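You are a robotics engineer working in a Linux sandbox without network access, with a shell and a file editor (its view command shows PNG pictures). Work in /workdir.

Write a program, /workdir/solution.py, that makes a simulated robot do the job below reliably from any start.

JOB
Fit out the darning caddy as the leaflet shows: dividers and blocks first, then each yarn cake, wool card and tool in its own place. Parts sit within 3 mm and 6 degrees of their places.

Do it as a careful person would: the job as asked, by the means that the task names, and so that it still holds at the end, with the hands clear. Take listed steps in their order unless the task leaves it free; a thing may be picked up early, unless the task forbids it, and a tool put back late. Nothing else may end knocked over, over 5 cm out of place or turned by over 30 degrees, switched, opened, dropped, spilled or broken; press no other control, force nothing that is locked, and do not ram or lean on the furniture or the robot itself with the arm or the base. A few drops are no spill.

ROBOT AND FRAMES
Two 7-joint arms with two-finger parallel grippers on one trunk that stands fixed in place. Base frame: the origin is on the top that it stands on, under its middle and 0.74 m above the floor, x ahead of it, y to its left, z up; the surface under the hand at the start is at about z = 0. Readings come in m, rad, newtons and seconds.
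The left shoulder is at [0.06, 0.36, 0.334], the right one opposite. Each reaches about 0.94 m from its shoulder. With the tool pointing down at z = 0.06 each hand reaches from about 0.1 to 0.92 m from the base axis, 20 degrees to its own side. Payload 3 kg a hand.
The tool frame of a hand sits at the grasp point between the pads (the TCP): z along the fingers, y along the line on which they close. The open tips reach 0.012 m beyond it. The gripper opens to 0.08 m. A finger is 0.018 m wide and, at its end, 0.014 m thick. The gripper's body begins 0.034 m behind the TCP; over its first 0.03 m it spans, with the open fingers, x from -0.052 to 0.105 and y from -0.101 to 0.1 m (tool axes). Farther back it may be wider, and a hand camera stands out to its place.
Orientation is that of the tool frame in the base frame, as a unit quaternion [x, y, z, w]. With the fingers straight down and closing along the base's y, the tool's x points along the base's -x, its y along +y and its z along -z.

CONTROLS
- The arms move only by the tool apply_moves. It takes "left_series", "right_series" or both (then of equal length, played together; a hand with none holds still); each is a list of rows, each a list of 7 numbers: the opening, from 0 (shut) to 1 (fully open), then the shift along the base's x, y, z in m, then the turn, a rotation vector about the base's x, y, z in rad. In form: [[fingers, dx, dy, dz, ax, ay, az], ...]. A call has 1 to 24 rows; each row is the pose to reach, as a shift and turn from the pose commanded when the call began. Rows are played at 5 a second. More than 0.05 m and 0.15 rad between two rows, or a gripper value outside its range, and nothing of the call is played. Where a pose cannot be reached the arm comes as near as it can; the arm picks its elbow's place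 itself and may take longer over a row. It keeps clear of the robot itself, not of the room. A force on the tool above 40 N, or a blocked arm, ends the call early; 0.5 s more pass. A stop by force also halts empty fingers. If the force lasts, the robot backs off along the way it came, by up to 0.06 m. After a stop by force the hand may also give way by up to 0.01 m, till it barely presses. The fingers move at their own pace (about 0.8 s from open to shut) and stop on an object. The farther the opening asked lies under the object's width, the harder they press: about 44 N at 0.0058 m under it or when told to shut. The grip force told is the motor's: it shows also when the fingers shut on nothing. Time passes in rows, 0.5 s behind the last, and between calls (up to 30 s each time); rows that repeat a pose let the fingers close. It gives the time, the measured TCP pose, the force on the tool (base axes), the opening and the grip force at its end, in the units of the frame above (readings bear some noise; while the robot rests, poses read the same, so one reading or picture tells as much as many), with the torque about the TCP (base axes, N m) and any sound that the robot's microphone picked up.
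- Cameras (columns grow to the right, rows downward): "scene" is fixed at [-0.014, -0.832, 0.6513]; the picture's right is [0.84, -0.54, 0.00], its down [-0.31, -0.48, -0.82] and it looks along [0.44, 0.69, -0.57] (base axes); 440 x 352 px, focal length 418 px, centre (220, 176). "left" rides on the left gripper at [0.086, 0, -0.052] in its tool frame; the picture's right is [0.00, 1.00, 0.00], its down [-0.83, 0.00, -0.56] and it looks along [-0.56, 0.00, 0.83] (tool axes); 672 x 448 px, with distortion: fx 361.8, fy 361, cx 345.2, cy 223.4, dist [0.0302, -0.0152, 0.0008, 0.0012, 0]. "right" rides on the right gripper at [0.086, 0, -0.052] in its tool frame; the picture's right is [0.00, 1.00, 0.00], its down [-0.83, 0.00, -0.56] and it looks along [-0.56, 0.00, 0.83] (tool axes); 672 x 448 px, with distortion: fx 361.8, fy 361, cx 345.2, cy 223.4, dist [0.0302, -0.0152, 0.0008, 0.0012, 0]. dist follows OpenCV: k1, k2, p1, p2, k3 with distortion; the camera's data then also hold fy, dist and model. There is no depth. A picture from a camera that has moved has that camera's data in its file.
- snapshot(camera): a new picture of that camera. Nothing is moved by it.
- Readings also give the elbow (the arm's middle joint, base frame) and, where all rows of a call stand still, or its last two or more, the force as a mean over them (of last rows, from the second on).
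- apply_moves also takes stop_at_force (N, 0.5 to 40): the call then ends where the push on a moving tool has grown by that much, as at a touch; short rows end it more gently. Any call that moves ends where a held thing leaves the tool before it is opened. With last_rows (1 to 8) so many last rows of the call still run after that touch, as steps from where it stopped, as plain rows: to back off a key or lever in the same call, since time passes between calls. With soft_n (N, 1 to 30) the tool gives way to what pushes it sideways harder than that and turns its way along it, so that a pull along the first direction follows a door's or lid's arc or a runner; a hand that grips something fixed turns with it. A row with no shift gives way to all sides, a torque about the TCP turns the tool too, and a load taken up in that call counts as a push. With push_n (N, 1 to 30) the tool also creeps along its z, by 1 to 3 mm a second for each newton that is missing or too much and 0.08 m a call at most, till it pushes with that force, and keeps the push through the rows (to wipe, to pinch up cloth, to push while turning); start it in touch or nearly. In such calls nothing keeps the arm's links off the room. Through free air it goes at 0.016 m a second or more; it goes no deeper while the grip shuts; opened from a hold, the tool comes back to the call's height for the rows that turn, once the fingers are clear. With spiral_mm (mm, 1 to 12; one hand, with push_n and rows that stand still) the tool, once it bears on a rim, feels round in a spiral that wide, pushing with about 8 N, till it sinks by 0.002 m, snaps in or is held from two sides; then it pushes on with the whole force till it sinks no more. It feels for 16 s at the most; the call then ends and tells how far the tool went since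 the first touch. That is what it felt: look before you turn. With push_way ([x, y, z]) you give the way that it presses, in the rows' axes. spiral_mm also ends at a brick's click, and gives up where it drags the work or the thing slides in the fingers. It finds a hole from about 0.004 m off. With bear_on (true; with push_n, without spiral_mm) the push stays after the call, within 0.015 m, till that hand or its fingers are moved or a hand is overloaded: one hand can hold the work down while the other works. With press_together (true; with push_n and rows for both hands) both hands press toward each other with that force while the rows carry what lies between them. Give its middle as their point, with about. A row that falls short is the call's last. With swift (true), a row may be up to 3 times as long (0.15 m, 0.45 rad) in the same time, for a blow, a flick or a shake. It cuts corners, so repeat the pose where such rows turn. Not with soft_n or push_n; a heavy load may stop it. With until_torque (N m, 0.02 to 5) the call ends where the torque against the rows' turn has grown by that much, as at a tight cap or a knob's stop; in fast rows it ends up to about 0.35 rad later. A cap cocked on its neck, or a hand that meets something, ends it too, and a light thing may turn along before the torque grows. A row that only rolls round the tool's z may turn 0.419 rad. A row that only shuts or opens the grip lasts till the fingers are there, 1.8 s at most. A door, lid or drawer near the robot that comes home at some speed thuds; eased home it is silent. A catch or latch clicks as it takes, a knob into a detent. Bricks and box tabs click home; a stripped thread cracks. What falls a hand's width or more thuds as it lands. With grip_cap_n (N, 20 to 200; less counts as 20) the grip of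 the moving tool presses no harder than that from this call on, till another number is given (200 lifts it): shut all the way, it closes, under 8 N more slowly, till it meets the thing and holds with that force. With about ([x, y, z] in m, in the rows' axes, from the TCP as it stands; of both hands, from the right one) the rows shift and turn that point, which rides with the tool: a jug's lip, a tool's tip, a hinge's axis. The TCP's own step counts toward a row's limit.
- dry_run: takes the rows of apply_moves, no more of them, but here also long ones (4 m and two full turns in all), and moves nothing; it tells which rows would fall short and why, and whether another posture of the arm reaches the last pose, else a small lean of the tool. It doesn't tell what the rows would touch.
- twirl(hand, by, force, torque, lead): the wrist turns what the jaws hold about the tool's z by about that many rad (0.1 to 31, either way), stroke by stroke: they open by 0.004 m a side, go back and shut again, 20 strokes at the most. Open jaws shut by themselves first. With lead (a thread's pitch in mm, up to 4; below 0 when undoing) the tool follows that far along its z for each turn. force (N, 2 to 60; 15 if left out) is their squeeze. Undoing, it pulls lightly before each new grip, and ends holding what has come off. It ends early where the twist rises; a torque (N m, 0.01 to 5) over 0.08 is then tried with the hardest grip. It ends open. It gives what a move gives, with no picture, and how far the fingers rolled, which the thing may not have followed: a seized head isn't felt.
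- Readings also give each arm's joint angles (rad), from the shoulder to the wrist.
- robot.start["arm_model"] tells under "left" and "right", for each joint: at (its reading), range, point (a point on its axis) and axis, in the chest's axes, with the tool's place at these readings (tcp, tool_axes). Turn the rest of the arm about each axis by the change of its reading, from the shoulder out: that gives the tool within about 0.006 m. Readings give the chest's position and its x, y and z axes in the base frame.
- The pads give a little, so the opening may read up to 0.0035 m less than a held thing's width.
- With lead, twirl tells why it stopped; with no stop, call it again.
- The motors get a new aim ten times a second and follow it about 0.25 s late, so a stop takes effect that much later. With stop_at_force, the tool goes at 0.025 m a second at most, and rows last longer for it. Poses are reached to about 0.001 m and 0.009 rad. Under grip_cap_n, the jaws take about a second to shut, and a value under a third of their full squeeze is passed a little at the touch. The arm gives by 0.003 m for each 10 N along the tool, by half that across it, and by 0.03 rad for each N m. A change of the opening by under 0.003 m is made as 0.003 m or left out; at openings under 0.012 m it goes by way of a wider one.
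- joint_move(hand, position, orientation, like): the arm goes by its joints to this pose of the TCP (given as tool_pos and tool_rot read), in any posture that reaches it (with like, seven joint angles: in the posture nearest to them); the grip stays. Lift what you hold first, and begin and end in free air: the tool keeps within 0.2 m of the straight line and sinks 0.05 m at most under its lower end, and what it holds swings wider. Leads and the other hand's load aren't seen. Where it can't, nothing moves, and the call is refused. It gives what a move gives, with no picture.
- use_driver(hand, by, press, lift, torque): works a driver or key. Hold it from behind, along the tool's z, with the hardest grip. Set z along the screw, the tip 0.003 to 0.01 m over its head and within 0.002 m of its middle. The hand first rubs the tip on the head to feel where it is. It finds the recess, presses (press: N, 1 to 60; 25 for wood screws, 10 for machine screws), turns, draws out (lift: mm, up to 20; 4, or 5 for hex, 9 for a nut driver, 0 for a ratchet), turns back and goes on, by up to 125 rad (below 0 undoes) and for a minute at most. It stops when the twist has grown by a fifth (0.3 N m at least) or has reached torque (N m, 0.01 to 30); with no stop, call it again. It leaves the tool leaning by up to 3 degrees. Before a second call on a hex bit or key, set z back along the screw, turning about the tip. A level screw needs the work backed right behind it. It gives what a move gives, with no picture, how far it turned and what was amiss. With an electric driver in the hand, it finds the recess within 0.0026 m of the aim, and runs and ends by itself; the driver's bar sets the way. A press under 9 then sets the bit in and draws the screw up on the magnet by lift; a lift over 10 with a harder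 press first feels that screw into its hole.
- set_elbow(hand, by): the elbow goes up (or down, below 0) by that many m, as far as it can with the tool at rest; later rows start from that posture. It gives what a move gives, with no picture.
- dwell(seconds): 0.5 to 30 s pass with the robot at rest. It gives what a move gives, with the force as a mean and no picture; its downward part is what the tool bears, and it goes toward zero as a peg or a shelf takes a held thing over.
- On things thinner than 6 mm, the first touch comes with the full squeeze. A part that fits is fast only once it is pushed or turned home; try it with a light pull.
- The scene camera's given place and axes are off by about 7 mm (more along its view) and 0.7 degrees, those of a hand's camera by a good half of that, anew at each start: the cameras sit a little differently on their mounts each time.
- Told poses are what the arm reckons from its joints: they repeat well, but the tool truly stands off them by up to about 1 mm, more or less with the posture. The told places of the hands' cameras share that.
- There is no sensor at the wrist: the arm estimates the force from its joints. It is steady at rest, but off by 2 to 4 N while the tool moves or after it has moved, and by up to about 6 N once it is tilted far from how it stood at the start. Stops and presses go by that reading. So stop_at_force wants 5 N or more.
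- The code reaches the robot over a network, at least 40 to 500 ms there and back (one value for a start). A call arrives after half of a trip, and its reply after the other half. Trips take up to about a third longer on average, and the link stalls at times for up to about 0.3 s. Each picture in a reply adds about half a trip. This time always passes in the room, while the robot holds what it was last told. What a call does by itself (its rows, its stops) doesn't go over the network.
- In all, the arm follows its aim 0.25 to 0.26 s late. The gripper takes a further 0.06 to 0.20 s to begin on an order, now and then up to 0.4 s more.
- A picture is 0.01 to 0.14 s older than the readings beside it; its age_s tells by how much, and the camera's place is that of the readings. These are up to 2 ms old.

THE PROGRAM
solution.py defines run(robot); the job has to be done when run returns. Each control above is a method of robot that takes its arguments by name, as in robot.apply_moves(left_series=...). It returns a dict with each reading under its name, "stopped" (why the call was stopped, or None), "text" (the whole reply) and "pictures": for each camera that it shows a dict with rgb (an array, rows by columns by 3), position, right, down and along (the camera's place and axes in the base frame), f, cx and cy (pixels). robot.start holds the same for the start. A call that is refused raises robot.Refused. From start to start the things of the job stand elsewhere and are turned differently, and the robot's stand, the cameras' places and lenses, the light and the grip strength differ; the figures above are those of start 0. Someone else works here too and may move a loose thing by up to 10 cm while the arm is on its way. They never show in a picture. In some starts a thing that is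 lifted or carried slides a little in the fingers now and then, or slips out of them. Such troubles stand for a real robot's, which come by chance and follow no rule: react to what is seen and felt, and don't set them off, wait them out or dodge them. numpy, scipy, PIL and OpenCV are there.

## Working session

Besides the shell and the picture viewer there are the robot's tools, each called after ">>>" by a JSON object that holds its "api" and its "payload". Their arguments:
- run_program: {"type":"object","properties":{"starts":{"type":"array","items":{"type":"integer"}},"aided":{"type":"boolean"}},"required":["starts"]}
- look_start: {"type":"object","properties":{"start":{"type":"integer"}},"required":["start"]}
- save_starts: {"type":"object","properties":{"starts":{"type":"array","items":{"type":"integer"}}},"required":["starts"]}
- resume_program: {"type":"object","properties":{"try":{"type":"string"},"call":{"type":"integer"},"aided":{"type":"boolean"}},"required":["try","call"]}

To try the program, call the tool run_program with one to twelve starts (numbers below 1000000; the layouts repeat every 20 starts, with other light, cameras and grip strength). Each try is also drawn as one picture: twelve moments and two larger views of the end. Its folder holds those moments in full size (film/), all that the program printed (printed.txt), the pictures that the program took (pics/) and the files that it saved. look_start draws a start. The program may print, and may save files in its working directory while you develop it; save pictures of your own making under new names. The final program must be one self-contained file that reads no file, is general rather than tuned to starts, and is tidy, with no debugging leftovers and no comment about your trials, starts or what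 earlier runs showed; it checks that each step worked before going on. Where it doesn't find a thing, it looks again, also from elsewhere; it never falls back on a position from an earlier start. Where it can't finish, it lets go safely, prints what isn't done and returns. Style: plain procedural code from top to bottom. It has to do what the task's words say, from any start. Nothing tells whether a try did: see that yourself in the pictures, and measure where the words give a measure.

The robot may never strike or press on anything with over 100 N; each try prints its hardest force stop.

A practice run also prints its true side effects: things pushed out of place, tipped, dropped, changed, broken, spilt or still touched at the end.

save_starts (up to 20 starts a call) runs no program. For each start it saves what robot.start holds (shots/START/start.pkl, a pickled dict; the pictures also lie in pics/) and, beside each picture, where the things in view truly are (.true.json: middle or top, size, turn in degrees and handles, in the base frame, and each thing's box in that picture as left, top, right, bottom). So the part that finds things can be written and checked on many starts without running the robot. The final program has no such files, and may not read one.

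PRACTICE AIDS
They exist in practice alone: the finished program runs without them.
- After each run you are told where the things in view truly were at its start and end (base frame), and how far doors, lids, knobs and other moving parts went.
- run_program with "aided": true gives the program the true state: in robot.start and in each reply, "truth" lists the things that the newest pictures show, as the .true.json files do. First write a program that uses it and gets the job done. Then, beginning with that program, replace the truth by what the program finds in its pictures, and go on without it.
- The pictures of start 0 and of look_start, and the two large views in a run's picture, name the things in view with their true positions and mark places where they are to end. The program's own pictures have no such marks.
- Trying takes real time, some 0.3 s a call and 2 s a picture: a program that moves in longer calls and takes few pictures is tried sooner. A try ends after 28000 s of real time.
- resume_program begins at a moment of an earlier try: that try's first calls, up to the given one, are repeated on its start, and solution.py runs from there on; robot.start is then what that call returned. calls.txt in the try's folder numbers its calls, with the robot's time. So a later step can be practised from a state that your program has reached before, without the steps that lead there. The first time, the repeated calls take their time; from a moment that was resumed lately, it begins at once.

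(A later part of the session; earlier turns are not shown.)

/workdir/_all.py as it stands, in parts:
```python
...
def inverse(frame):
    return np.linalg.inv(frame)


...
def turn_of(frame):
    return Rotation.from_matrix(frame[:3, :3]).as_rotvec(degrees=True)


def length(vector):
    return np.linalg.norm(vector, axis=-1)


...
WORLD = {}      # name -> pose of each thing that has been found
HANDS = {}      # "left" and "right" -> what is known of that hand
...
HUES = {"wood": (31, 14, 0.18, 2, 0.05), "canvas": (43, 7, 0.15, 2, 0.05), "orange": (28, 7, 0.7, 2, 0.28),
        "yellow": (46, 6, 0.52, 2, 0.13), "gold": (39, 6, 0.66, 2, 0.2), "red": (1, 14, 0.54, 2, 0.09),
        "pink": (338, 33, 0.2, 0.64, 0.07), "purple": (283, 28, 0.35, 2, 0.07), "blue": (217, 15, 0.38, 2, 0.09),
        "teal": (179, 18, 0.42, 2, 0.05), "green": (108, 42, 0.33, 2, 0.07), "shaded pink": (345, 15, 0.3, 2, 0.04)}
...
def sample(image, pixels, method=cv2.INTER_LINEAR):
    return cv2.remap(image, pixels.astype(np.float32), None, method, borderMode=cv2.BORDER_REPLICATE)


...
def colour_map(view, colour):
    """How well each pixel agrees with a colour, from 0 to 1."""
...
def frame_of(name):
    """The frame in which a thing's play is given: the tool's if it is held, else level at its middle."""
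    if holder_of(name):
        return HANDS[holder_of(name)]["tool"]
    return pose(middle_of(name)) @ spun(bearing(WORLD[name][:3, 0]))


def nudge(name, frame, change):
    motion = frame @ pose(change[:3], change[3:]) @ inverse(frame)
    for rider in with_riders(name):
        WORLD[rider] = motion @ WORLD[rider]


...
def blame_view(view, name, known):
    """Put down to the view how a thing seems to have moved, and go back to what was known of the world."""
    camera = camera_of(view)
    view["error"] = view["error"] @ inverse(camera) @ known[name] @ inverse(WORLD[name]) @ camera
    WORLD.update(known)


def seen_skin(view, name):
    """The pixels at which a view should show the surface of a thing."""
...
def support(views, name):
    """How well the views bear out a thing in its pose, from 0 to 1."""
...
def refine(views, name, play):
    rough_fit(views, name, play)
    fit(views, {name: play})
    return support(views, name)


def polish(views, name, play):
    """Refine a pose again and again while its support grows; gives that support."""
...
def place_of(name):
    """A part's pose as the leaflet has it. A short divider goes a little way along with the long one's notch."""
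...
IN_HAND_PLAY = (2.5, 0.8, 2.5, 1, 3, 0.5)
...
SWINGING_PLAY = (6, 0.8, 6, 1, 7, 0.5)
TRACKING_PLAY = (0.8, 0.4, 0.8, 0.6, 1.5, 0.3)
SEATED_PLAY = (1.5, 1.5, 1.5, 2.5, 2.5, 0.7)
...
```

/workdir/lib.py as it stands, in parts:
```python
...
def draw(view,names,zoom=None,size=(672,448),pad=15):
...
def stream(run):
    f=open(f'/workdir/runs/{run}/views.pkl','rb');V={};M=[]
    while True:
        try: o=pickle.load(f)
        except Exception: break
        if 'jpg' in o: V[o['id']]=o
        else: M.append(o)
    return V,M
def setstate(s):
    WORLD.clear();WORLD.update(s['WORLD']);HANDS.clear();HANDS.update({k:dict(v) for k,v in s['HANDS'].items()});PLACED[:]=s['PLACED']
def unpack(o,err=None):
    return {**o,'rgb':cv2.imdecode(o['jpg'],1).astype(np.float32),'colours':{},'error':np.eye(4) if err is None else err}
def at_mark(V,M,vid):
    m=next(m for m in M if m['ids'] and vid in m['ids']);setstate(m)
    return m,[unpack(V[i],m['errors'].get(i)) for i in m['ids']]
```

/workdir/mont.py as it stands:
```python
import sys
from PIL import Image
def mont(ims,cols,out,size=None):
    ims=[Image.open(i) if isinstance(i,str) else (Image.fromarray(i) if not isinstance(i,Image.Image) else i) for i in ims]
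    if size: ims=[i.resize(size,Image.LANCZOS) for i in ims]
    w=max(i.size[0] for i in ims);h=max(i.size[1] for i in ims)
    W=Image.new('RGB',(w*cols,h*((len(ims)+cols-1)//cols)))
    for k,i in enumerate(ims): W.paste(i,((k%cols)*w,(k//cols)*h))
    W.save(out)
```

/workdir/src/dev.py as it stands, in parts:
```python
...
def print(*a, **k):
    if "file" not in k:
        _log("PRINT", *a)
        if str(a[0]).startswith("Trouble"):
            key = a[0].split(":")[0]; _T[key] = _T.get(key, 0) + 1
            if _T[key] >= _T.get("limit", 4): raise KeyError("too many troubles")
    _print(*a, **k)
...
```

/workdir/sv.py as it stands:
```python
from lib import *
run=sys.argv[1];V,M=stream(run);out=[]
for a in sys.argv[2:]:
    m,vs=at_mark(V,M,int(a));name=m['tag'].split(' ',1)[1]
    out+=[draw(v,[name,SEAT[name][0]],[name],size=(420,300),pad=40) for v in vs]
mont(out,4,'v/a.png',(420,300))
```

```bash
cd /workdir && sed -n 330,580p src/p2_vision.py
```

```text
    colours = colours[(colours.max(axis=1) < 250) & (colours.min(axis=1) > 0.65 * colours.max(axis=1) + 10)]
    if len(colours) > 15:
        HANDS[side]["gains"] = 1 / np.median(colours / colours.mean(axis=1, keepdims=True), axis=0)
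    for view in views:
        view["colours"].clear()


def support(views, name):
    """How well the views bear out a thing in its pose, from 0 to 1."""
    edges, skin = [np.zeros(8)], [np.zeros(2)]
    for view in views:
        seen, pixels = seen_edges(view, name), seen_skin(view, name)
        if seen and len(pixels):
            evidence = edge_evidence(*edge_profiles(view, name, seen, 3)[1:])[:, 4:9].max(axis=1)
            edges.append(evidence if COLOUR[name] == "wood" else evidence[seen["outline"]])
            skin.append(sample(colour_map(view, COLOUR[name]), pixels[None])[0])
    return np.concatenate(edges).mean() * min(1, 1.3 * np.concatenate(skin).mean())


# ---------------------------------------------------------------- searching

CELL = 3.0      # mm for each pixel of the maps that are searched
SURE = 0.25     # the support from which a thing counts as seen


def edge_field(view):
    """Edge strength with twice the edge's direction in the base frame as its phase, and where it counts."""
    if "field" not in view:
        slope = cv2.Sobel(view["rgb"], -1, 1, 0, scale=0.125) + 1j * cv2.Sobel(view["rgb"], -1, 0, 1, scale=0.125)
        field = np.sum(slope ** 2, axis=2)
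        camera = camera_of(view)
        field = np.conj(field) * np.exp(2j * np.radians(bearing(camera[:3, 0]))) / (np.abs(field) + 60)
        free = np.ones(field.shape, np.float32)
        for frame, half, _ in view["hands"]:
            pixels, depth = project(view, carry(frame, half * lattice(*[(-1, 1)] * 3)))
            if depth.min() > 10:
                cv2.fillConvexPoly(free, cv2.convexHull(pixels.astype(np.int32)), 0)
        field = cv2.GaussianBlur(np.dstack([field.real, field.imag]).astype(np.float32), (0, 0), 2)
        view["field"] = np.dstack([field * free[..., None], free])
    return view["field"]


def level_map(views, colour, corner, size, height):
    """Edges and colour that the views show, on average, in a level plane."""
    total = np.zeros((*size, 4), np.float32)
    plane = np.array([[0, CELL, corner[0]], [CELL, 0, corner[1]], [0, 0, height], [0, 0, 1]])
    for view in views:
        field = edge_field(view)
        image = np.dstack([field, colour_map(view, colour) * field[..., 2]])
        total += cv2.warpPerspective(image, view["lens"] @ inverse(camera_of(view))[:3] @ plane,
                                     tuple(size[::-1]), flags=cv2.INTER_LINEAR | cv2.WARP_INVERSE_MAP)
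    total /= np.maximum(total[..., 2:3], 1)
    return [np.ascontiguousarray(total[..., index]) for index in (0, 1, 3)]


def likely_poses(views, name, rests, middle, span, count):
    """The poses near a point in which a thing, resting in one of the given ways, matches best."""
    shape = shape_of(name)
    rim = int(length(shape["half"]) / CELL) + 4
    inner = (2 * np.asarray(span) / CELL).astype(int) + 1
    corner, levels = np.asarray(middle)[:2] - span, {}

    def window(point):
        level = round(point[2] / 4)
        if level not in levels:
            levels[level] = level_map(views, COLOUR[name], corner - rim * CELL, inner + 2 * rim, 4 * level)
        x, y = np.rint(point[:2] / CELL).astype(int) + rim
        return [image[x:x + inner[0], y:y + inner[1]] for image in levels[level]]

    best, chosen = np.full(inner, -1.0), np.zeros(inner, int)
    for index, rest in enumerate(rests):
        edges, skin = shape["edges"], shape["skin"]
        rises = edges[:, 6:12].reshape(-1, 2, 3) @ rest[2, :3]
        edges = edges[(rises.max(axis=1) > 0.05) & ((rises.min(axis=1) < 0.05) | (edges[:, 14] == 0))
                      & (carry(rest, edges[:, :3])[:, 2] < 130)]
        skin = skin[(skin[:, 3:] @ rest[2, :3] > -0.1) & (carry(rest, skin[:, :3])[:, 2] < 130)]
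        edges, skin = (rows[RANDOM.permutation(len(rows))[:most]] for rows, most in ((edges, 140), (skin, 50)))
        lines, fill = np.zeros(inner, np.float32), np.zeros(inner, np.float32)
        for point, along in zip(carry(rest, edges[:, :3]), edges[:, 3:6] @ rest[:3, :3].T):
            real, imaginary, _ = window(point)
            lines -= np.float32(along[0] ** 2 - along[1] ** 2) * real + np.float32(2 * along[0] * along[1]) * imaginary
        for point in carry(rest, skin[:, :3]):
            fill += window(point)[2]
        merit = (lines / max(len(edges), 1) + 0.03) * fill / len(skin)
        if COLOUR[name] != "wood":
            radius = length(carry(rest, shape["cloud"])[:, :2]).max() + 2 * CELL
            ring = [window(carry(rest, shape["middle"]) + radius * heading(angle))[2] for angle in range(0, 360, 30)]
            merit += 0.3 * (fill / len(skin) - np.mean(ring, axis=0))
        chosen[merit > best] = index
        best = np.maximum(best, merit)
    peaks = np.argwhere((best == ndimage.maximum_filter(best, 7)) & (best > max(0.02, 0.3 * best.max())))
    peaks = peaks[np.argsort(-best[tuple(peaks.T)])]
    poses = (pose((*(corner + CELL * peak), 0)) @ rests[chosen[tuple(peak)]] for peak in peaks)
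    return list(itertools.islice((frame for frame in poses if plausible(name, frame)), count))


def plausible(name, frame):
    """Whether a thing can rest in a pose.

    It does not float, and lies neither behind the leaflet nor in another thing, but for its foot in a slot or
    hole. A tool cannot stand free.
    """
    shape, props = shape_of(name), []
    if name in SEAT and part_gap(name, frame) > 11:
        return False
    if name in SEAT and "leaflet" in WORLD:
        points = carry(inverse(WORLD["leaflet"]) @ frame, shape["cloud"][::5])
        if np.mean(within(points, [box((0, 323), 210, (-300, -4))])) > 0.05:
            return False
    if homes_of(name) and frame[2, 2] > 0.9:
        props = [prop for prop in (*homes_of(name), SEAT[name][0]) if prop in WORLD and prop != "caddy"]
        solids = [solid for prop in props for solid in solids_of(prop)]
        if KIND[name] in ROUND and distances(frame[None, :3, 3], solids)[0] > 3:
            return False
        asides = [carry(inverse(WORLD[home]), frame[:3, 3]) for home in homes_of(name) if home != "rack"]
        if any(5 < abs(x) < 30 and abs(y) < 96 and z < 20 for x, y, z in asides):
            return False
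    core = np.maximum(shape["half"] - 6, 0)
    points = carry(frame, np.clip(shape["cloud"][::5], shape["middle"] - core, shape["middle"] + core))
    rooms = [solids_of(other) if name in SEAT else [hull_of(other)]
             for other in WORLD if other not in (name, "board", *props)]
    return name == "board" or not any(np.mean(distances(points, solids) < 0) > 0.2 for solids in rooms)


def distances(points, solids):
    """From each point to the nearest of the solids; below 0 inside."""
    result = np.full(points.shape[:-1], 1e3)
    for frame, half, is_round in solids:
        local = np.abs((points - frame[:3, 3]) @ frame[:3, :3])
        if is_round:
            local[..., 0], local[..., 1] = length(local[..., :2]), 0
        beyond = local - half
        result = np.minimum(result, length(np.maximum(beyond, 0)) + np.minimum(beyond.max(axis=-1), 0))
    return result


def part_gap(name, frame):
    """The least distance from a part in this pose to anything else."""
    points = shape_of(name)["cloud"]
    points = carry(frame, points[::1 + len(points) // 500])
    solids = [solid for other in WORLD if other != name for solid in solids_of(other)
              if length(solid[0][:2, 3] - frame[:2, 3]) < length(solid[1]) + 130]
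    return min(distances(points, solids).min(), points[:, 2].min())


def resting(name, tilts, floors, yaws=None):
    """The poses over the origin in which a thing lies on a floor, tipped by one of the tilts."""
    shape, rests = shape_of(name), []
    for tilt, floor in itertools.product(tilts, floors):
        tipped = pose(turn=tilt) @ pose(-shape["middle"])
        tipped = raised(tipped, floor - carry(tipped, shape["cloud"])[:, 2].min())
        step = np.clip(300 / length(carry(tipped, shape["cloud"])[:, :2]).max(), 3, 15)
        if KIND[name] in ROUND and not any(tilt):
            turns = [0]
        else:
            turns = np.arange(0, 360, step) if any(tilt) else np.arange(-90, 90, step)
        rests += [spun(yaw) @ tipped for yaw in (turns if yaws is None else yaws)]
    return rests


def edge_keys(view, names):
    """The edge samples that a view should show of things, each as its pixel and its direction."""
    keys = [np.zeros((0, 4))]
    for seen in filter(None, (seen_edges(view, name) for name in names)):
        x, y = seen["along"].T
        keys.append(np.column_stack([seen["pixels"], 6 * (x * x - y * y), 12 * x * y]))
    return np.vstack(keys)


def claims_against(views, name):
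    """The edges in each view that belong to other things, without those of the stand in which a part may sit."""
    rivals = [other for other in WORLD if COLOUR[other] == COLOUR[name] or other in ("board", "basket", "leaflet")]
    return {home: [spatial.KDTree(edge_keys(view, [other for other in rivals if other != home])) for view in views]
            for home in (None, *homes_of(name))}


def novelty(views, name, claims):
    """1 for a thing with edges of its own, 0 for one that borrows those which other things have claimed."""
    trees = claims[carrier_of(name)] if claims else []
    own = [tree.query(edge_keys(view, [name]))[0] > 3.5 for view, tree in zip(views, trees)]
    return ramp(np.mean(np.concatenate([[True], *own])), 0.4, 0.75)


def refine(views, name, play):
    rough_fit(views, name, play)
    fit(views, {name: play})
    return support(views, name)


def polish(views, name, play):
    """Refine a pose again and again while its support grows; gives that support."""
    score, gain = support(views, name) * plausible(name, WORLD[name]), 1
    while gain > 0.015:
        known = dict(WORLD)
        gain = refine(views, name, play) * plausible(name, WORLD[name]) - score
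        if gain < 0:
            WORLD.update(known)
        score += max(gain, 0)
    return score


def best_of(views, name, frames, play, claims=None):
    """Refine each of the poses, polish the few best, and keep the very best; gives its support."""
    for method, count in ((refine, 3), (polish, 1)):
        results = []
        for frame in frames:
            WORLD[name] = frame
            score = method(views, name, play) * plausible(name, WORLD[name]) * novelty(views, name, claims)
            results.append((score, WORLD[name]))
        results.sort(key=lambda result: -result[0])
        frames = [frame for score, frame in results[:count] if score >= 0.7 * results[0][0]]
    score, WORLD[name] = results[0]
    return score


def lookalikes(name):
    """The poses in which a cake or a block has nearly the outline that it has now."""
    if KIND[name] == "cake":
        turns = np.outer((0, 90, 180, 270), UP)
    else:
        turns = Rotation.create_group("O").as_rotvec(degrees=True) @ WORLD[name][:3, :3].T
    return [turned(WORLD[name], turn, middle_of(name)) for turn in turns]


def locate(views, name, families, middle, span, play, least):
    """Search round a point for a thing that rests in one of the families of poses.

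    Gives its support; if that is under the least asked for, it gives 0 and the world model stays as it was.
    """
    before = {rider: WORLD.pop(rider) for rider in with_riders(name) if rider in WORLD}
    placed, PLACED[:] = PLACED[:], [part for part in PLACED if part not in before]
    count = 3 if name in SEAT else 8
    frames = [frame for rests in families for frame in likely_poses(views, name, rests, middle, span, count)]
    frames += [before[name]] if name in before and name in SEAT else []
    claims = claims_against(views, name)
    score = best_of(views, name, frames, play, claims) if frames else 0
    if score and KIND[name] in ("slotted block", "drilled block", "cake"):
        score = best_of(views, name, lookalikes(name), np.multiply(play, 0.6), claims)
    found, PLACED[:] = WORLD.pop(name, None), placed
    WORLD.update(before)
    if score < least:
        return 0
    if name == "caddy" and name in before and found[:3, 0] @ before[name][:3, 0] < 0:
        found = found @ spun(180)
    WORLD.update({rider: found @ inverse(before[name]) @ frame for rider, frame in before.items()})
    WORLD[name] = found
    return score
```

```bash
cd /workdir && python3 sv.py 048_start192 158 160 164 166 && sed -n '/PART blue card/,/DONE blue/p' runs/048_start192/trace.txt | cut -c1-260 | tail -8
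```

```text
[641 1232s]   watcher [481.0, 128.0, 260.0] [-91.0, -0.0, -24.0]
[643 1232s]   grasp v183 s=0.50 moved [0.2, -1.0, 1.6] [0.2, 0.3, 0.0]
[643 1232s]   meas v183 s=0.50 dx=0.80 dy=[-2.27, -2.02] z=[44.2, 43.8] tilt=0.4 F=[-1.3, -1.4, 0.2] lag=[-0.3, -0.6, 0.4] op=2.2 cad=[353.2, 19.8, 9.5],0.03 gr=[-0.5, 1.2, 62.5]
[648 1239s]   meas v185 s=0.33 dx=0.12 dy=[-0.58, -0.31] z=[23.5, 23.3] tilt=0.7 F=[-1.5, 0.7, -0.9] lag=[0.4, -0.3, -0.1] op=2.2 cad=[353.2, 19.6, 9.6],-0.01 gr=[-0.9, 1.4, 62.1]
[652 1245s]   meas v187 s=0.38 dx=0.44 dy=[-0.52, -0.24] z=[17.8, 17.8] tilt=0.7 F=[-0.8, 1.1, -0.8] lag=[0.4, -0.2, 0.5] op=2.2 cad=[353.1, 19.6, 9.5],-0.02 gr=[-1.1, 1.7, 62.0]
[653 1248s]   sunk True 12 12.0 F [-1.5, 0.7, 1.0]
[659 1255s]   meas v189 s=0.44 dx=0.33 dy=[-0.25, -2.4] z=[-2.0, -2.1] tilt=2.5 F=[0.2, -0.8, -0.6] lag=[0.3, -0.2, 0.1] op=17.3 cad=[352.9, 19.5, 9.4],0.07
[659 1255s] DONE blue card cpu 271
```

View /workdir/v/a.png

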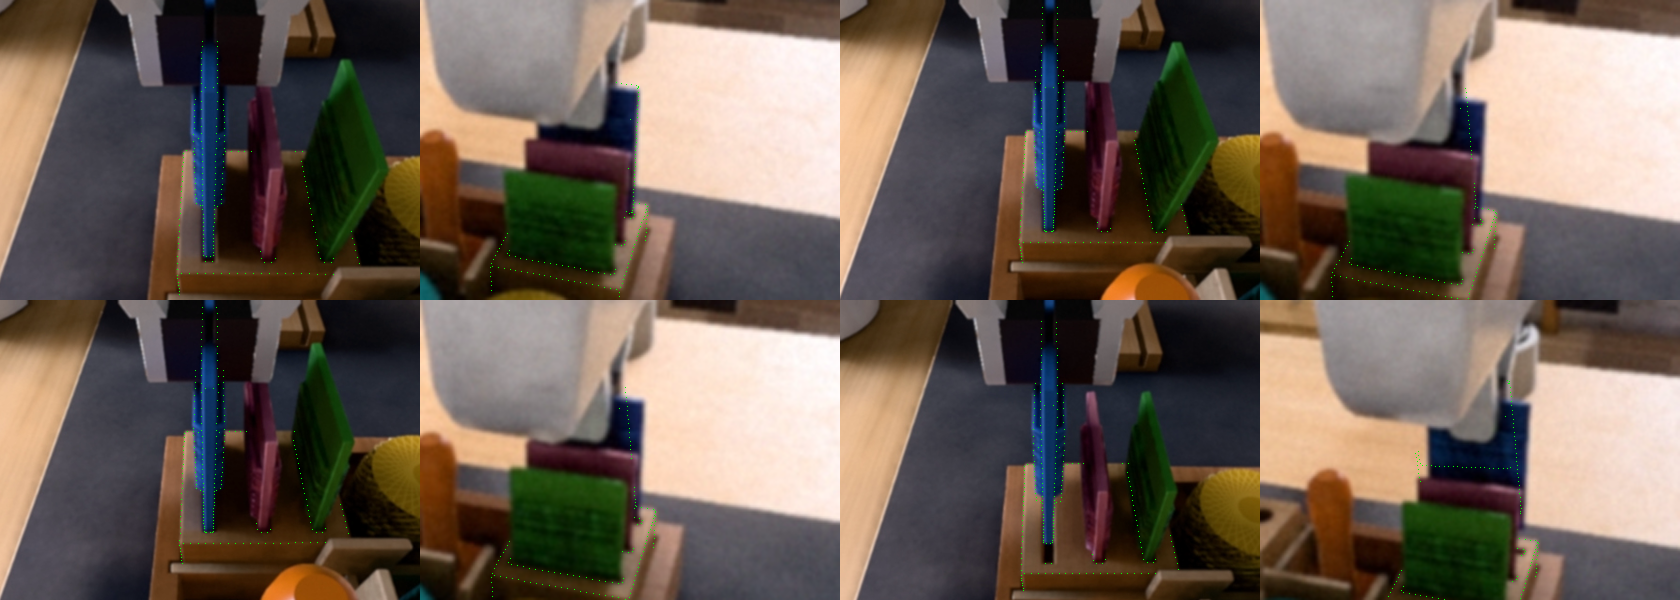

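```bash
cd /workdir && cat lib.py && ls runs | tail -40 | tr '\n' ' ' && df -h /workdir | tail -1
```

```text
import glob,pickle,time,sys
_src=''.join(open(f).read() for f in sorted(glob.glob('/workdir/src/p[0-9]_*.py')))
open('/workdir/_all.py','w').write(_src)
exec(compile(_src,'/workdir/_all.py','exec'))
from mont import mont
np.set_printoptions(precision=2,suppress=True,linewidth=200)
def tool_from(r,s):
    T=pose(1000*np.array(r[s+'_tool_pos']));T[:3,:3]=Rotation.from_quat(r[s+'_tool_rot']).as_matrix();return T
def init_hands(start):
    WORLD.clear();PLACED.clear()
    for s in('left','right'):
        T=tool_from(start,s)
        HANDS[s]=dict(tool=pose((0,0,2000)),opening=80,holds=None,fix=np.eye(4),gains=np.ones(3),mount=inverse(T)@told_camera(start['pictures'][s]))
def draw(view,names,zoom=None,size=(672,448),pad=15):
    pts=[(n,seen_edges(view,n)) for n in names if n in WORLD];pts=[s['pixels'] for n,s in pts if s]
    im=np.clip(view['rgb'],0,255).astype(np.uint8)
    lo=np.zeros(2,int);hi=np.array(im.shape[1::-1])
    if zoom:
        z=[seen_edges(view,n) for n in zoom if n in WORLD];z=[s['pixels'] for s in z if s]
        if z:
            z=np.vstack(z);c=(z.min(0)+z.max(0))/2;h=np.ptp(z,axis=0)/2+pad;h=np.array(size)*max(h/size);h=h/max(1,max(2*h/hi))
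            c=np.clip(c,h,hi-h);lo=np.maximum(c-h,0).astype(int);hi=(c+h).astype(int)
    c=im[lo[1]:hi[1],lo[0]:hi[0]];k=np.array(size)/c.shape[1::-1]
    im=cv2.resize(c,size,interpolation=cv2.INTER_CUBIC)
    for p in pts:
        for a in (p-lo+0.5)*k-0.5:
            cv2.circle(im,(int(round(a[0])),int(round(a[1]))),1 if k[0]>2.5 else 0,(0,255,0),-1)
    return im[::-1,::-1].copy()
def show(T): return f"[{T[0,3]:.1f} {T[1,3]:.1f} {T[2,3]:.1f} yaw {bearing(T[:3,0]):.2f} tilt {angle_between(T[:3,2],UP):.1f}]"
def load(f):
    L=pickle.load(open(f,'rb'));init_hands(L[-1][2]);W,H,E=pickle.load(open('/workdir/keep.pkl','rb'))[f]
    WORLD.update(W);HANDS.update(H)
    V=[(n,make_view(h,s['pictures'][h])) for n,h,s in L if h]
    for (n,v),e in zip(V,E): v['error']=e
    return L,V
def plane_pic(view,origin,u,w,size,res):
    """picture in the plane origin+u*col*res+w*row*res"""
    P=np.vstack([np.column_stack([np.array(u)*res,np.array(w)*res,origin]),[0,0,1]])
    H=view['lens']@inverse(camera_of(view))[:3]@P
    return np.clip(cv2.warpPerspective(view['rgb'],H,size,flags=cv2.INTER_CUBIC|cv2.WARP_INVERSE_MAP),0,255).astype(np.uint8)
def stream(run):
    f=open(f'/workdir/runs/{run}/views.pkl','rb');V={};M=[]
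    while True:
        try: o=pickle.load(f)
        except Exception: break
        if 'jpg' in o: V[o['id']]=o
        else: M.append(o)
    return V,M
def setstate(s):
    WORLD.clear();WORLD.update(s['WORLD']);HANDS.clear();HANDS.update({k:dict(v) for k,v in s['HANDS'].items()});PLACED[:]=s['PLACED']
def unpack(o,err=None):
    return {**o,'rgb':cv2.imdecode(o['jpg'],1).astype(np.float32),'colours':{},'error':np.eye(4) if err is None else err}
def at_mark(V,M,vid):
    m=next(m for m in M if m['ids'] and vid in m['ids']);setstate(m)
    return m,[unpack(V[i],m['errors'].get(i)) for i in m['ids']]
036_start162 036_start163 036_start164 036_start165 036_start166 036_start167 037_start163 038_start163 039_start163 040_start163 041_start163 042_start163 043_start168 043_start169 043_start170 043_start171 043_start172 043_start173 043_start174 043_start175 044_start175 045_start176 045_start177 045_start178 045_start179 045_start180 045_start181 046_start182 046_start183 046_start184 046_start185 047_start183 048_start186 048_start187 048_start188 048_start192 048_start194 048_start197 048_start199 048_start203 /dev/vda        252G   17G   65G  21% /
```

```bash
cd /workdir && cat > c3.py <<'E'
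from lib import *
import os
for run in sorted(os.listdir('runs')):
    if run[:3] not in('043','048','036'): continue
    V,M=stream(run)
    ms=[m for m in M if m['tag']=='measure blue card']
    if not ms: continue
    m=ms[0];_,vs=at_mark(V,M,m['ids'][0]);o=[]
    for v in vs:
        px=seen_skin(v,'blue card')
        if len(px)<3: o.append('-');continue
        b=cv2.GaussianBlur(v['rgb'],(0,0),0.6)*HANDS[v['side']]['gains']/255
        hsv=cv2.cvtColor(b.astype(np.float32),cv2.COLOR_RGB2HSV);s=sample(hsv,px[None],cv2.INTER_NEAREST)[0]
        ag=sample(colour_map(v,'blue'),px[None])[0].mean()
        o.append(f"n{len(px)} h{np.percentile(s[:,0],[15,50,85]).round()} s{np.median(s[:,1]):.2f} c{np.percentile(s[:,1]*s[:,2],[15,50]).round(2)} ag{ag:.2f}")
    print(run[4:],*o)
E
python3 c3.py
```

```text
start160 n26 h[211. 212. 215.] s0.89 c[0.3  0.35] ag0.99 n122 h[213. 214. 221.] s0.94 c[0.11 0.21] ag0.84
start161 n26 h[213. 215. 217.] s0.82 c[0.17 0.26] ag0.88 n101 h[218. 223. 240.] s0.92 c[0.1  0.16] ag0.74
start162 n24 h[213. 216. 228.] s0.87 c[0.14 0.27] ag0.86 n121 h[215. 218. 230.] s0.93 c[0.1  0.18] ag0.80
start164 n24 h[212. 213. 214.] s0.89 c[0.27 0.31] ag1.00 n92 h[217. 220. 243.] s0.91 c[0.09 0.16] ag0.72
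start165 n27 h[212. 213. 218.] s0.92 c[0.17 0.28] ag0.98 n119 h[213. 216. 224.] s0.94 c[0.15 0.21] ag0.87
start167 n25 h[213. 214. 218.] s0.86 c[0.19 0.29] ag0.98 n125 h[215. 218. 264.] s0.91 c[0.09 0.15] ag0.75
start168 n25 h[212. 213. 216.] s0.91 c[0.21 0.27] ag1.00 n147 h[214. 218. 235.] s0.89 c[0.15 0.21] ag0.78
start169 n26 h[213. 215. 220.] s0.84 c[0.18 0.31] ag0.96 n125 h[216. 221. 233.] s0.93 c[0.08 0.15] ag0.73
start170 n29 h[212. 213. 217.] s0.88 c[0.21 0.33] ag0.98 n124 h[213. 214. 221.] s0.90 c[0.19 0.29] ag0.84
start171 n26 h[213. 214. 216.] s0.89 c[0.2  0.26] ag0.97 n91 h[215. 220. 260.] s0.88 c[0.12 0.24] ag0.73
start172 n24 h[212. 214. 217.] s0.88 c[0.23 0.3 ] ag0.97 n150 h[215. 219. 225.] s0.88 c[0.16 0.23] ag0.95
start173 n24 h[211. 213. 217.] s0.90 c[0.24 0.34] ag0.97 n154 h[214. 217. 231.] s0.90 c[0.14 0.19] ag0.81
start174 n30 h[212. 214. 223.] s0.90 c[0.12 0.25] ag0.88 n121 h[214. 216. 223.] s0.91 c[0.15 0.23] ag0.83
start186 n40 h[213. 216. 222.] s0.90 c[0.16 0.3 ] ag0.92 n116 h[214. 217. 270.] s0.92 c[0.1  0.21] ag0.76
start187 n38 h[212. 215. 223.] s0.93 c[0.08 0.26] ag0.80 n126 h[214. 216. 221.] s0.92 c[0.16 0.23] ag0.91
start188 n27 h[215. 216. 220.] s0.82 c[0.25 0.3 ] ag1.00 n121 h[219. 223. 242.] s0.87 c[0.14 0.22] ag0.73
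start192 n28 h[213. 214. 218.] s0.87 c[0.26 0.3 ] ag0.96 n117 h[215. 220. 238.] s0.88 c[0.13 0.2 ] ag0.76
start194 n34 h[213. 215. 221.] s0.86 c[0.19 0.26] ag0.96 n127 h[219. 223. 266.] s0.87 c[0.12 0.18] ag0.71
start197 n29 h[213. 215. 220.] s0.85 c[0.22 0.3 ] ag1.00 n127 h[216. 219. 257.] s0.94 c[0.11 0.17] ag0.74
start199 n40 h[213. 216. 224.] s0.88 c[0.07 0.21] ag0.79 n124 h[215. 217. 222.] s0.93 c[0.14 0.22] ag0.88
start203 n25 h[213. 214. 215.] s0.85 c[0.27 0.35] ag1.00 n151 h[214. 218. 228.] s0.91 c[0.14 0.18] ag0.86
```

```bash
cd /workdir && cat > c4.py <<'E'
from lib import *
import os
def stat(tag):
  out=[]
  for run in sorted(os.listdir('runs')):
    if run[:3] not in('043','048','036'): continue
    V,M=DATA[run]
    ms=[m for m in M if m['tag']=='measure blue card']
    if not ms: continue
    m=ms[-1];_,vs=at_mark(V,M,m['ids'][0]);o=[]
    WORLD['blue card']=place_of('blue card');sc=refine(vs,'blue card',(1.5, 1.5, 1.5, 2.5, 2.5, 0.7))
    v=vs[1];px=seen_skin(v,'blue card')
    if len(px)>=3:
        b=cv2.GaussianBlur(v['rgb'],(0,0),0.6)*HANDS[v['side']]['gains']/255
        hsv=cv2.cvtColor(b.astype(np.float32),cv2.COLOR_RGB2HSV);s=sample(hsv,px[None],cv2.INTER_NEAREST)[0]
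        ag=sample(colour_map(v,'blue'),px[None])[0].mean()
        o=f"n{len(px)} h{np.percentile(s[:,0],[15,50,85]).round()} s{np.median(s[:,1]):.2f} c{np.percentile(s[:,1]*s[:,2],[15,50]).round(2)} ag{ag:.2f}"
    out.append((sc,support(vs[:1],'blue card')))
    if tag: print(run[4:],f"{sc:.2f} own {out[-1][1]:.2f}",o)
  print(np.array(out).T)
DATA={r:stream(r) for r in sorted(os.listdir('runs')) if r[:3] in('043','048','036')}
stat(1)
HUES['shaded blue']=(236,22,0.55,2,0.05);stat(0)
E
python3 c4.py
```

```text
start160 0.59 own 0.54 n46 h[218. 220. 254.] s0.84 c[0.09 0.22] ag0.73
start161 0.21 own 0.50 n47 h[233. 248. 318.] s0.62 c[0.08 0.13] ag0.10
start162 0.25 own 0.78 n38 h[231. 242. 278.] s0.59 c[0.08 0.1 ] ag0.12
start164 0.25 own 0.51 n42 h[232. 266. 332.] s0.43 c[0.07 0.1 ] ag0.04
start165 0.59 own 0.55 n52 h[219. 223. 249.] s0.72 c[0.12 0.21] ag0.68
start167 0.41 own 0.65 n48 h[225. 246. 337.] s0.54 c[0.06 0.11] ag0.32
start168 0.42 own 0.49 n102 h[220. 229. 243.] s0.82 c[0.11 0.21] ag0.54
start169 0.41 own 0.59 n41 h[228. 236. 320.] s0.59 c[0.09 0.14] ag0.35
start170 0.68 own 0.67 n51 h[218. 221. 256.] s0.64 c[0.12 0.25] ag0.66
start171 0.35 own 0.49 n44 h[227. 242. 331.] s0.45 c[0.09 0.14] ag0.22
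start172 0.44 own 0.65 n102 h[219. 244. 321.] s0.79 c[0.1  0.18] ag0.35
start173 0.53 own 0.57 n112 h[219. 229. 246.] s0.86 c[0.05 0.18] ag0.56
start174 0.47 own 0.48 n52 h[219. 225. 294.] s0.65 c[0.1  0.17] ag0.54
start186 0.22 own 0.45 n52 h[231. 250. 329.] s0.47 c[0.09 0.13] ag0.15
start187 0.73 own 0.71 n48 h[220. 223. 244.] s0.79 c[0.1 0.2] ag0.73
start188 0.28 own 0.71 n37 h[246. 278. 328.] s0.39 c[0.11 0.13] ag0.00
start192 0.36 own 0.40 n46 h[226. 235. 277.] s0.63 c[0.08 0.2 ] ag0.38
start194 0.14 own 0.71 n45 h[251. 304. 341.] s0.44 c[0.09 0.13] ag0.00
start197 0.46 own 0.72 n51 h[226. 242. 330.] s0.45 c[0.07 0.12] ag0.29
start199 0.49 own 0.66 n37 h[226. 231. 269.] s0.71 c[0.1  0.15] ag0.49
start203 0.73 own 0.70 n112 h[219. 224. 234.] s0.90 c[0.07 0.18] ag0.74
[[0.59 0.21 0.25 0.25 0.59 0.41 0.42 0.41 0.68 0.35 0.44 0.53 0.47 0.22 0.73 0.28 0.36 0.14 0.46 0.49 0.73]
 [0.54 0.5  0.78 0.51 0.55 0.65 0.49 0.59 0.67 0.49 0.65 0.57 0.48 0.45 0.71 0.71 0.4  0.71 0.72 0.66 0.7 ]]
[[0.69 0.51 0.41 0.33 0.59 0.44 0.6  0.57 0.72 0.46 0.61 0.61 0.58 0.31 0.78 0.17 0.51 0.2  0.53 0.56 0.74]
 [0.68 0.65 0.65 0.42 0.51 0.5  0.5  0.59 0.72 0.51 0.66 0.5  0.48 0.4  0.74 0.26 0.42 0.58 0.68 0.52 0.7 ]]
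```

```bash
cd /workdir && cat > c5.py <<'E'
from lib import *
import os
def replay(run,vid,plays,held=True):
    V,M=DATA[run];setstate(V[vid+1]['before']);vs=[unpack(V[vid]),unpack(V[vid+1])];name='blue card'
    known=dict(WORLD);polish(vs[1:],'caddy',(2,2,1,.1,.1,.3));blame_view(vs[1],'caddy',known)
    f=WORLD[name];o=[]
    for play,swing in [*itertools.product(plays,[0]),*itertools.product([SWINGING_PLAY],(-40,-20,20,40))]:
        WORLD[name]=f;nudge(name,frame_of(name),(0,0,0,0,swing,0))
        s=[refine(vs,name,play) for _ in range(1+bool(swing))][-1];d=inverse(f)@WORLD[name]
        o.append(f"{s:.2f}({length(d[:3,3]):.0f}mm {length(turn_of(d)):.0f}d)")
    print(run[4:],vid,*o)
DATA={r:stream(r) for r in ('048_start192','048_start188','048_start194','048_start186','036_start164')}
for k in range(2):
    for run in DATA:
        ms=[m for m in DATA[run][1] if m['tag']=='measure blue card']
        for m in ms[1:6]:
            held=any(h['holds'] for h in m['HANDS'].values())
            replay(run,m['ids'][0],(TRACKING_PLAY,IN_HAND_PLAY) if held else (SEATED_PLAY,(2,2,7,4,4,2)))
    HUES['shaded blue']=(236,22,0.55,2,0.05);print()
E
python3 c5.py
```

```text
start192 152 0.29(0mm 0d) 0.28(1mm 1d) 0.26(11mm 15d) 0.28(7mm 7d) 0.23(20mm 20d) 0.20(23mm 26d)
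start192 154 0.31(0mm 0d) 0.30(0mm 0d) 0.10(19mm 28d) 0.30(6mm 9d) 0.23(24mm 23d) 0.17(36mm 40d)
start192 156 0.32(0mm 0d) 0.31(0mm 1d) 0.26(9mm 15d) 0.27(8mm 12d) 0.22(21mm 21d) 0.20(24mm 26d)
start192 158 0.34(1mm 0d) 0.35(1mm 0d) 0.27(11mm 19d) 0.31(5mm 7d) 0.23(23mm 23d) 0.18(37mm 41d)
start192 160 0.35(0mm 0d) 0.35(1mm 1d) 0.12(21mm 30d) 0.40(9mm 6d) 0.29(20mm 20d) 0.29(27mm 27d)
start188 158 0.26(1mm 0d) 0.26(1mm 0d) 0.08(20mm 29d) 0.24(5mm 9d) 0.17(25mm 25d) 0.16(28mm 30d)
start188 160 0.34(0mm 0d) 0.33(0mm 0d) 0.10(20mm 28d) 0.38(7mm 10d) 0.21(22mm 21d) 0.19(32mm 34d)
start188 162 0.28(1mm 6d) 0.28(1mm 6d) 0.13(20mm 31d) 0.28(19mm 18d) 0.44(20mm 23d) 0.12(25mm 42d)
start194 153 0.29(0mm 0d) 0.29(0mm 0d) 0.08(31mm 34d) 0.31(2mm 1d) 0.13(20mm 21d) 0.05(40mm 42d)
start194 155 0.28(1mm 0d) 0.28(1mm 1d) 0.06(29mm 30d) 0.28(1mm 1d) 0.11(21mm 23d) 0.04(38mm 40d)
start194 157 0.14(1mm 2d) 0.14(1mm 1d) 0.07(28mm 43d) 0.16(8mm 17d) 0.09(17mm 18d) 0.13(27mm 43d)
start186 154 0.39(0mm 0d) 0.39(0mm 0d) 0.10(35mm 32d) 0.36(2mm 1d) 0.21(16mm 16d) 0.07(38mm 39d)
start186 156 0.38(0mm 0d) 0.38(0mm 0d) 0.10(36mm 35d) 0.38(0mm 0d) 0.24(11mm 11d) 0.07(41mm 43d)
start186 158 0.35(1mm 0d) 0.35(0mm 0d) 0.08(36mm 42d) 0.31(2mm 0d) 0.15(20mm 19d) 0.08(38mm 40d)
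start186 160 0.22(2mm 0d) 0.32(2mm 5d) 0.09(30mm 40d) 0.13(11mm 18d) 0.11(18mm 20d) 0.15(32mm 43d)
start164 152 0.36(1mm 0d) 0.36(1mm 1d) 0.20(8mm 17d) 0.44(7mm 8d) 0.15(19mm 17d) 0.05(35mm 37d)
start164 160 0.33(1mm 0d) 0.54(9mm 10d) 0.17(42mm 45d) 0.41(13mm 11d) 0.53(10mm 12d) 0.19(26mm 25d)
start164 162 0.33(0mm 0d) 0.35(1mm 2d) 0.20(27mm 28d) 0.39(5mm 5d) 0.17(16mm 9d) 0.08(35mm 39d)
start164 164 0.35(1mm 0d) 0.36(1mm 1d) 0.24(30mm 25d) 0.36(6mm 11d) 0.17(14mm 12d) 0.08(29mm 29d)
start164 166 0.28(1mm 3d) 0.54(14mm 5d) 0.22(25mm 38d) 0.25(13mm 19d) 0.10(22mm 16d) 0.05(29mm 46d)

start192 152 0.35(0mm 0d) 0.33(1mm 1d) 0.02(56mm 48d) 0.35(11mm 4d) 0.25(20mm 20d) 0.20(25mm 29d)
start192 154 0.33(0mm 0d) 0.32(0mm 0d) 0.10(23mm 33d) 0.30(8mm 6d) 0.24(23mm 22d) 0.17(36mm 40d)
start192 156 0.35(0mm 0d) 0.35(0mm 0d) 0.03(44mm 45d) 0.32(9mm 3d) 0.24(21mm 21d) 0.18(37mm 41d)
start192 158 0.33(1mm 0d) 0.33(1mm 1d) 0.11(18mm 28d) 0.31(8mm 7d) 0.25(20mm 20d) 0.15(31mm 35d)
start192 160 0.37(0mm 0d) 0.36(0mm 0d) 0.40(11mm 6d) 0.41(9mm 6d) 0.29(19mm 20d) 0.25(34mm 37d)
start188 158 0.36(1mm 0d) 0.36(1mm 0d) 0.07(29mm 36d) 0.31(6mm 9d) 0.23(24mm 23d) 0.23(28mm 29d)
start188 160 0.39(1mm 0d) 0.41(1mm 0d) 0.14(20mm 28d) 0.41(9mm 8d) 0.30(23mm 23d) 0.23(35mm 40d)
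start188 162 0.21(3mm 1d) 0.31(7mm 7d) 0.15(21mm 33d) 0.20(15mm 21d) 0.41(19mm 23d) 0.14(24mm 41d)
start194 153 0.37(0mm 0d) 0.36(0mm 0d) 0.12(38mm 39d) 0.36(0mm 0d) 0.24(16mm 17d) 0.07(38mm 41d)
start194 155 0.38(1mm 0d) 0.37(1mm 0d) 0.11(33mm 36d) 0.37(1mm 0d) 0.13(23mm 24d) 0.09(29mm 34d)
start194 157 0.24(1mm 3d) 0.17(2mm 5d) 0.17(28mm 44d) 0.19(8mm 16d) 0.11(16mm 18d) 0.17(26mm 43d)
start186 154 0.41(0mm 0d) 0.40(0mm 0d) 0.12(47mm 52d) 0.40(0mm 1d) 0.27(15mm 15d) 0.08(39mm 39d)
start186 156 0.41(0mm 0d) 0.41(0mm 0d) 0.08(38mm 41d) 0.42(0mm 0d) 0.35(9mm 5d) 0.08(38mm 38d)
start186 158 0.41(0mm 0d) 0.41(0mm 0d) 0.06(31mm 33d) 0.23(3mm 2d) 0.17(21mm 19d) 0.11(33mm 38d)
start186 160 0.35(1mm 1d) 0.48(2mm 5d) 0.14(31mm 44d) 0.11(17mm 18d) 0.10(24mm 18d) 0.16(30mm 37d)
start164 152 0.42(1mm 0d) 0.39(1mm 1d) 0.23(3mm 16d) 0.37(4mm 4d) 0.19(17mm 9d) 0.09(28mm 29d)
start164 160 0.34(1mm 1d) 0.49(8mm 8d) 0.16(35mm 40d) 0.40(15mm 11d) 0.56(9mm 11d) 0.17(43mm 41d)
start164 162 0.35(0mm 1d) 0.38(1mm 2d) 0.42(12mm 16d) 0.41(5mm 6d) 0.16(19mm 14d) 0.12(25mm 21d)
start164 164 0.39(1mm 0d) 0.42(1mm 1d) 0.23(23mm 26d) 0.40(5mm 10d) 0.19(13mm 12d) 0.22(10mm 15d)
start164 166 0.24(3mm 3d) 0.32(3mm 4d) 0.24(25mm 38d) 0.38(18mm 17d) 0.11(22mm 20d) 0.07(27mm 43d)
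```

```bash
cd /workdir && for r in runs/048_* runs/043_*; do echo -n "$r: "; awk '/PART (green|pink|blue) card/{n=$4} /PART (latch|mush)/{n=""} n!="" && /PLAN/{for(i=1;i<=NF;i++) if($i=="left"||$i=="right") printf " %s:%s",n,substr($i,1,1)} n!="" && /watcher/{printf " %s%s%s",$4,$5,$7} n!="" && /meas/{printf " %s",substr($5,3)}' $r/trace.txt; echo; done | cut -c1-330; sed -n 1,75p src/p1_shapes.py | cut -c1-160 | head -30; grep -n "CONTENTS\|FITTINGS" -A7 src/p1_shapes.py | head -50
```

```text
runs/048_start186:  green:r [471.0,-19.0,[-107.0, 0.68 0.61 0.55 0.71 pink:r [453.0,-19.0,[-106.0, 0.58 0.54 0.55 0.53 0.66 blue:r [433.0,-19.0,[-105.0, 0.58 0.39 0.37 0.35 0.33
runs/048_start187:  green:r [470.0,-16.0,[-108.0, 0.67 0.64 0.60 0.54 0.78 pink:r [452.0,-15.0,[-106.0, 0.56 0.51 0.50 0.47 0.64 blue:r [432.0,-16.0,[-105.0, 0.60 0.51 0.41 0.73
runs/048_start188:  green:r [518.0,82.0,[-119.0, 0.66 0.62 0.52 0.57 pink:r [499.0,179.0,[-98.0, 0.58 0.43 0.45 0.50 0.52 blue:r [499.0,178.0,[-98.0, 0.53 0.27 0.33 0.39
runs/048_start192:  green:r [526.0,81.0,[-104.0, 0.62 0.52 0.46 0.67 pink:r [501.0,129.0,[-92.0, 0.59 0.53 0.52 0.54 blue:r [482.0,128.0,[-91.0, 0.50 0.29 0.31 0.31 0.35 0.44 0.44 0.43 0.33 blue:r [481.0,128.0,[-91.0, 0.50 0.33 0.38 0.44
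runs/048_start194:  green:r [471.0,33.0,[-111.0, 0.67 0.63 0.55 0.77 pink:r [452.0,32.0,[-110.0, 0.65 0.60 0.54 0.61 blue:r [433.0,32.0,[-109.0, 0.54 0.29 0.30 0.14 blue:l blue:l
runs/048_start197:  green:r [476.0,182.0,[-112.0, 0.61 0.56 0.49 0.69 pink:r [450.0,230.0,[-102.0, 0.60 0.44 0.49 0.58 blue:r [430.0,230.0,[-100.0, 0.53 0.35 0.35 0.47
runs/048_start199:  green:r [471.0,-20.0,[-107.0, 0.67 0.63 0.53 0.73 pink:r [452.0,-19.0,[-106.0, 0.63 0.52 0.43 0.51 blue:r [433.0,-20.0,[-104.0, 0.56 0.44 0.37 0.48
runs/048_start203:  green:r [521.0,82.0,[-119.0, 0.66 0.61 0.49 0.77 pink:r [388.0,248.0,[-56.0, 0.55 0.45 0.41 0.32 blue:r [388.0,248.0,[-56.0, 0.61 0.48 0.51 0.40 0.75
runs/043_start168:  green:r [520.0,82.0,[-119.0, 0.65 0.60 0.49 0.73 pink:r [502.0,82.0,[-118.0, 0.51 0.49 0.44 0.50 0.44 blue:r [400.0,226.0,[-68.0, 0.55 0.46 0.48 0.41 0.43
runs/043_start169:  green:r [523.0,128.0,[-93.0, 0.65 0.63 0.56 0.70 pink:r [523.0,128.0,[-93.0, 0.51 0.29 0.29 0.37 0.32 0.37 0.61 blue:r [523.0,128.0,[-93.0, 0.49 0.24 0.26 0.36 0.43
runs/043_start170:  green:r [520.0,81.0,[-119.0, 0.63 0.61 0.54 0.64 pink:r [501.0,178.0,[-98.0, 0.57 0.56 0.50 0.66 blue:r [501.0,177.0,[-98.0, 0.54 0.39 0.47 0.67
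runs/043_start171:  green:r [517.0,81.0,[-118.0, 0.62 0.57 0.58 0.47 0.71 pink:r [498.0,81.0,[-117.0, 0.54 0.45 0.44 0.61 blue:r [480.0,81.0,[-116.0, 0.44 0.38 0.36 0.39 0.36 0.36
runs/043_start172:  green:r [522.0,31.0,[-114.0, 0.64 0.60 0.54 0.67 pink:r [503.0,31.0,[-113.0, 0.54 0.46 0.46 0.53 blue:r [374.0,198.0,[-48.0, 0.61 0.54 0.49 0.45
runs/043_start173:  green:r [523.0,33.0,[-115.0, 0.70 0.62 0.64 0.55 0.56 pink:r [504.0,33.0,[-114.0, 0.52 0.48 0.44 0.50 blue:r [375.0,199.0,[-48.0, 0.51 0.43 0.43 0.45
runs/043_start174:  green:r [472.0,33.0,[-111.0, 0.69 0.65 0.65 0.64 0.62 0.54 0.73 pink:r [453.0,34.0,[-110.0, 0.61 0.56 0.51 0.68 blue:r [434.0,33.0,[-109.0, 0.65 0.53 0.49 0.46 0.45
runs/043_start175: 
"""Fit out the darning caddy as its leaflet shows.

The parts are found by fitting their shapes to the pictures of the two hand cameras. One hand
carries a part while the other watches it from the side, and each part is checked in its place
before the next is fetched. Lengths are in mm, angles in degrees, poses are 4 x 4 matrices.
"""
import itertools

import cv2
import numpy as np
from scipy import ndimage, spatial
from scipy.spatial.transform import Rotation


# ---------------------------------------------------------------- poses

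def pose(shift=(0, 0, 0), turn=(0, 0, 0)):
    """The pose with this shift and this rotation vector."""
    result = np.eye(4)
    result[:3, :3] = cv2.Rodrigues(np.radians(np.array(turn, float)))[0]
    result[:3, 3] = shift
    return result


def spun(angle):
    return pose(turn=(0, 0, angle))


def raised(frame, height):
    return pose((0, 0, height)) @ frame
253:FITTINGS = [
254-    ("long divider", "long divider", "wood", "caddy", pose((0, 0, CADDY_FLOOR), (0, 0, 90))),
255-    ("left short divider", "short divider", "wood", "caddy", pose((0, 30, CADDY_FLOOR))),
256-    ("right short divider", "short divider", "wood", "caddy", pose((0, -30, CADDY_FLOOR))),
257-    ("slotted block", "slotted block", "wood", "caddy", pose((-32, 60, CADDY_FLOOR))),
258-    ("drilled block", "drilled block", "wood", "caddy", pose((-32, -60, CADDY_FLOOR))),
259-]
260:CONTENTS = [
261-    *[(f"{colour} cake", "cake", colour, "caddy", pose((32, y, CADDY_FLOOR)))
262-      for colour, y in (("teal", 0), ("red", -60), ("yellow", 60))],
263-    ("mushroom", "mushroom", "orange", "caddy", pose((-32, 0, CADDY_FLOOR))),
264-    *[(f"{colour} card", "card", colour, "slotted block", pose((x, 0, BLOCK_TOP - SLOT_DEPTH), (0, 0, 90)))
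265-      for colour, x in SLOTS.items()],
266-    *[(name, kind, colour, "drilled block", pose((*HOLES[colour], BLOCK_TOP - HOLE_DEPTH)))
267-      for name, kind, colour in (("latch hook", "tool", "white"), ("crochet hook", "tool", "purple"),
--
278:KIND = {entry[0]: entry[1] for entry in FURNITURE + FITTINGS + CONTENTS}
279:COLOUR = {entry[0]: entry[2] for entry in FURNITURE + FITTINGS + CONTENTS}
280:SEAT = {step[0]: step[3:] for step in FITTINGS + CONTENTS}
281-
282-WORLD = {}      # name -> pose of each thing that has been found
283-HANDS = {}      # "left" and "right" -> what is known of that hand
284-PLACED = []     # the parts that have been seen in their places
285-MISSES = []     # the plans that did not work out
286-
287-
```

```bash
cd /workdir && ls v | head -60 | tr '\n' ' '; grep -n "SLOTS\|HOLES" src/*.py | cut -c1-170; cat > c6.py <<'E'
from lib import *
V,M=stream('048_start187');m=[m for m in M if m['tag']=='survey'][0];setstate(m)
best=None
for i in range(14):
    v=unpack(V[i],m['errors'].get(i));px=seen_skin(v,'leaflet')
    if len(px) and (best is None or len(px)*np.ptp(px,axis=0).prod()>best[0]): best=(len(px)*np.ptp(px,axis=0).prod(),i,v)
print(best[1]);from PIL import Image
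Image.fromarray(draw(best[2],[],['leaflet'],size=(1000,700))).save('v/a.png')
E
python3 c6.py
```

```text
a.png b.png e_blocks.png e_caddy0.png e_caddy60.png e_caddy_top.png e_caddy_top_near.png e_cakes.png e_cards.png e_div.png e_divside.png e_divtop.png e_leaf.png e_leaf12.png e_leaf34.png e_leaf56.png e_leaf78.png e_leaf_above.png e_leaf_done.png e_mush.png e_tools.png m1.png m2.png m3.png s0.png scenes0.png scenes1.png state_425.pkl truth.txt src/p1_shapes.py:212:HOLES = {"gold": (14, 13), "red": (14, -13), "purple": (-14, 13), "white": (-14, -13)}
src/p1_shapes.py:213:SLOTS = {"green": 19, "pink": 0, "blue": -19}
src/p1_shapes.py:235:                                 for x in SLOTS.values()], step=2.5),
src/p1_shapes.py:238:                                       for colour, (x, y) in HOLES.items()], step=2.5),
src/p1_shapes.py:265:      for colour, x in SLOTS.items()],
src/p1_shapes.py:266:    *[(name, kind, colour, "drilled block", pose((*HOLES[colour], BLOCK_TOP - HOLE_DEPTH)))
5
```

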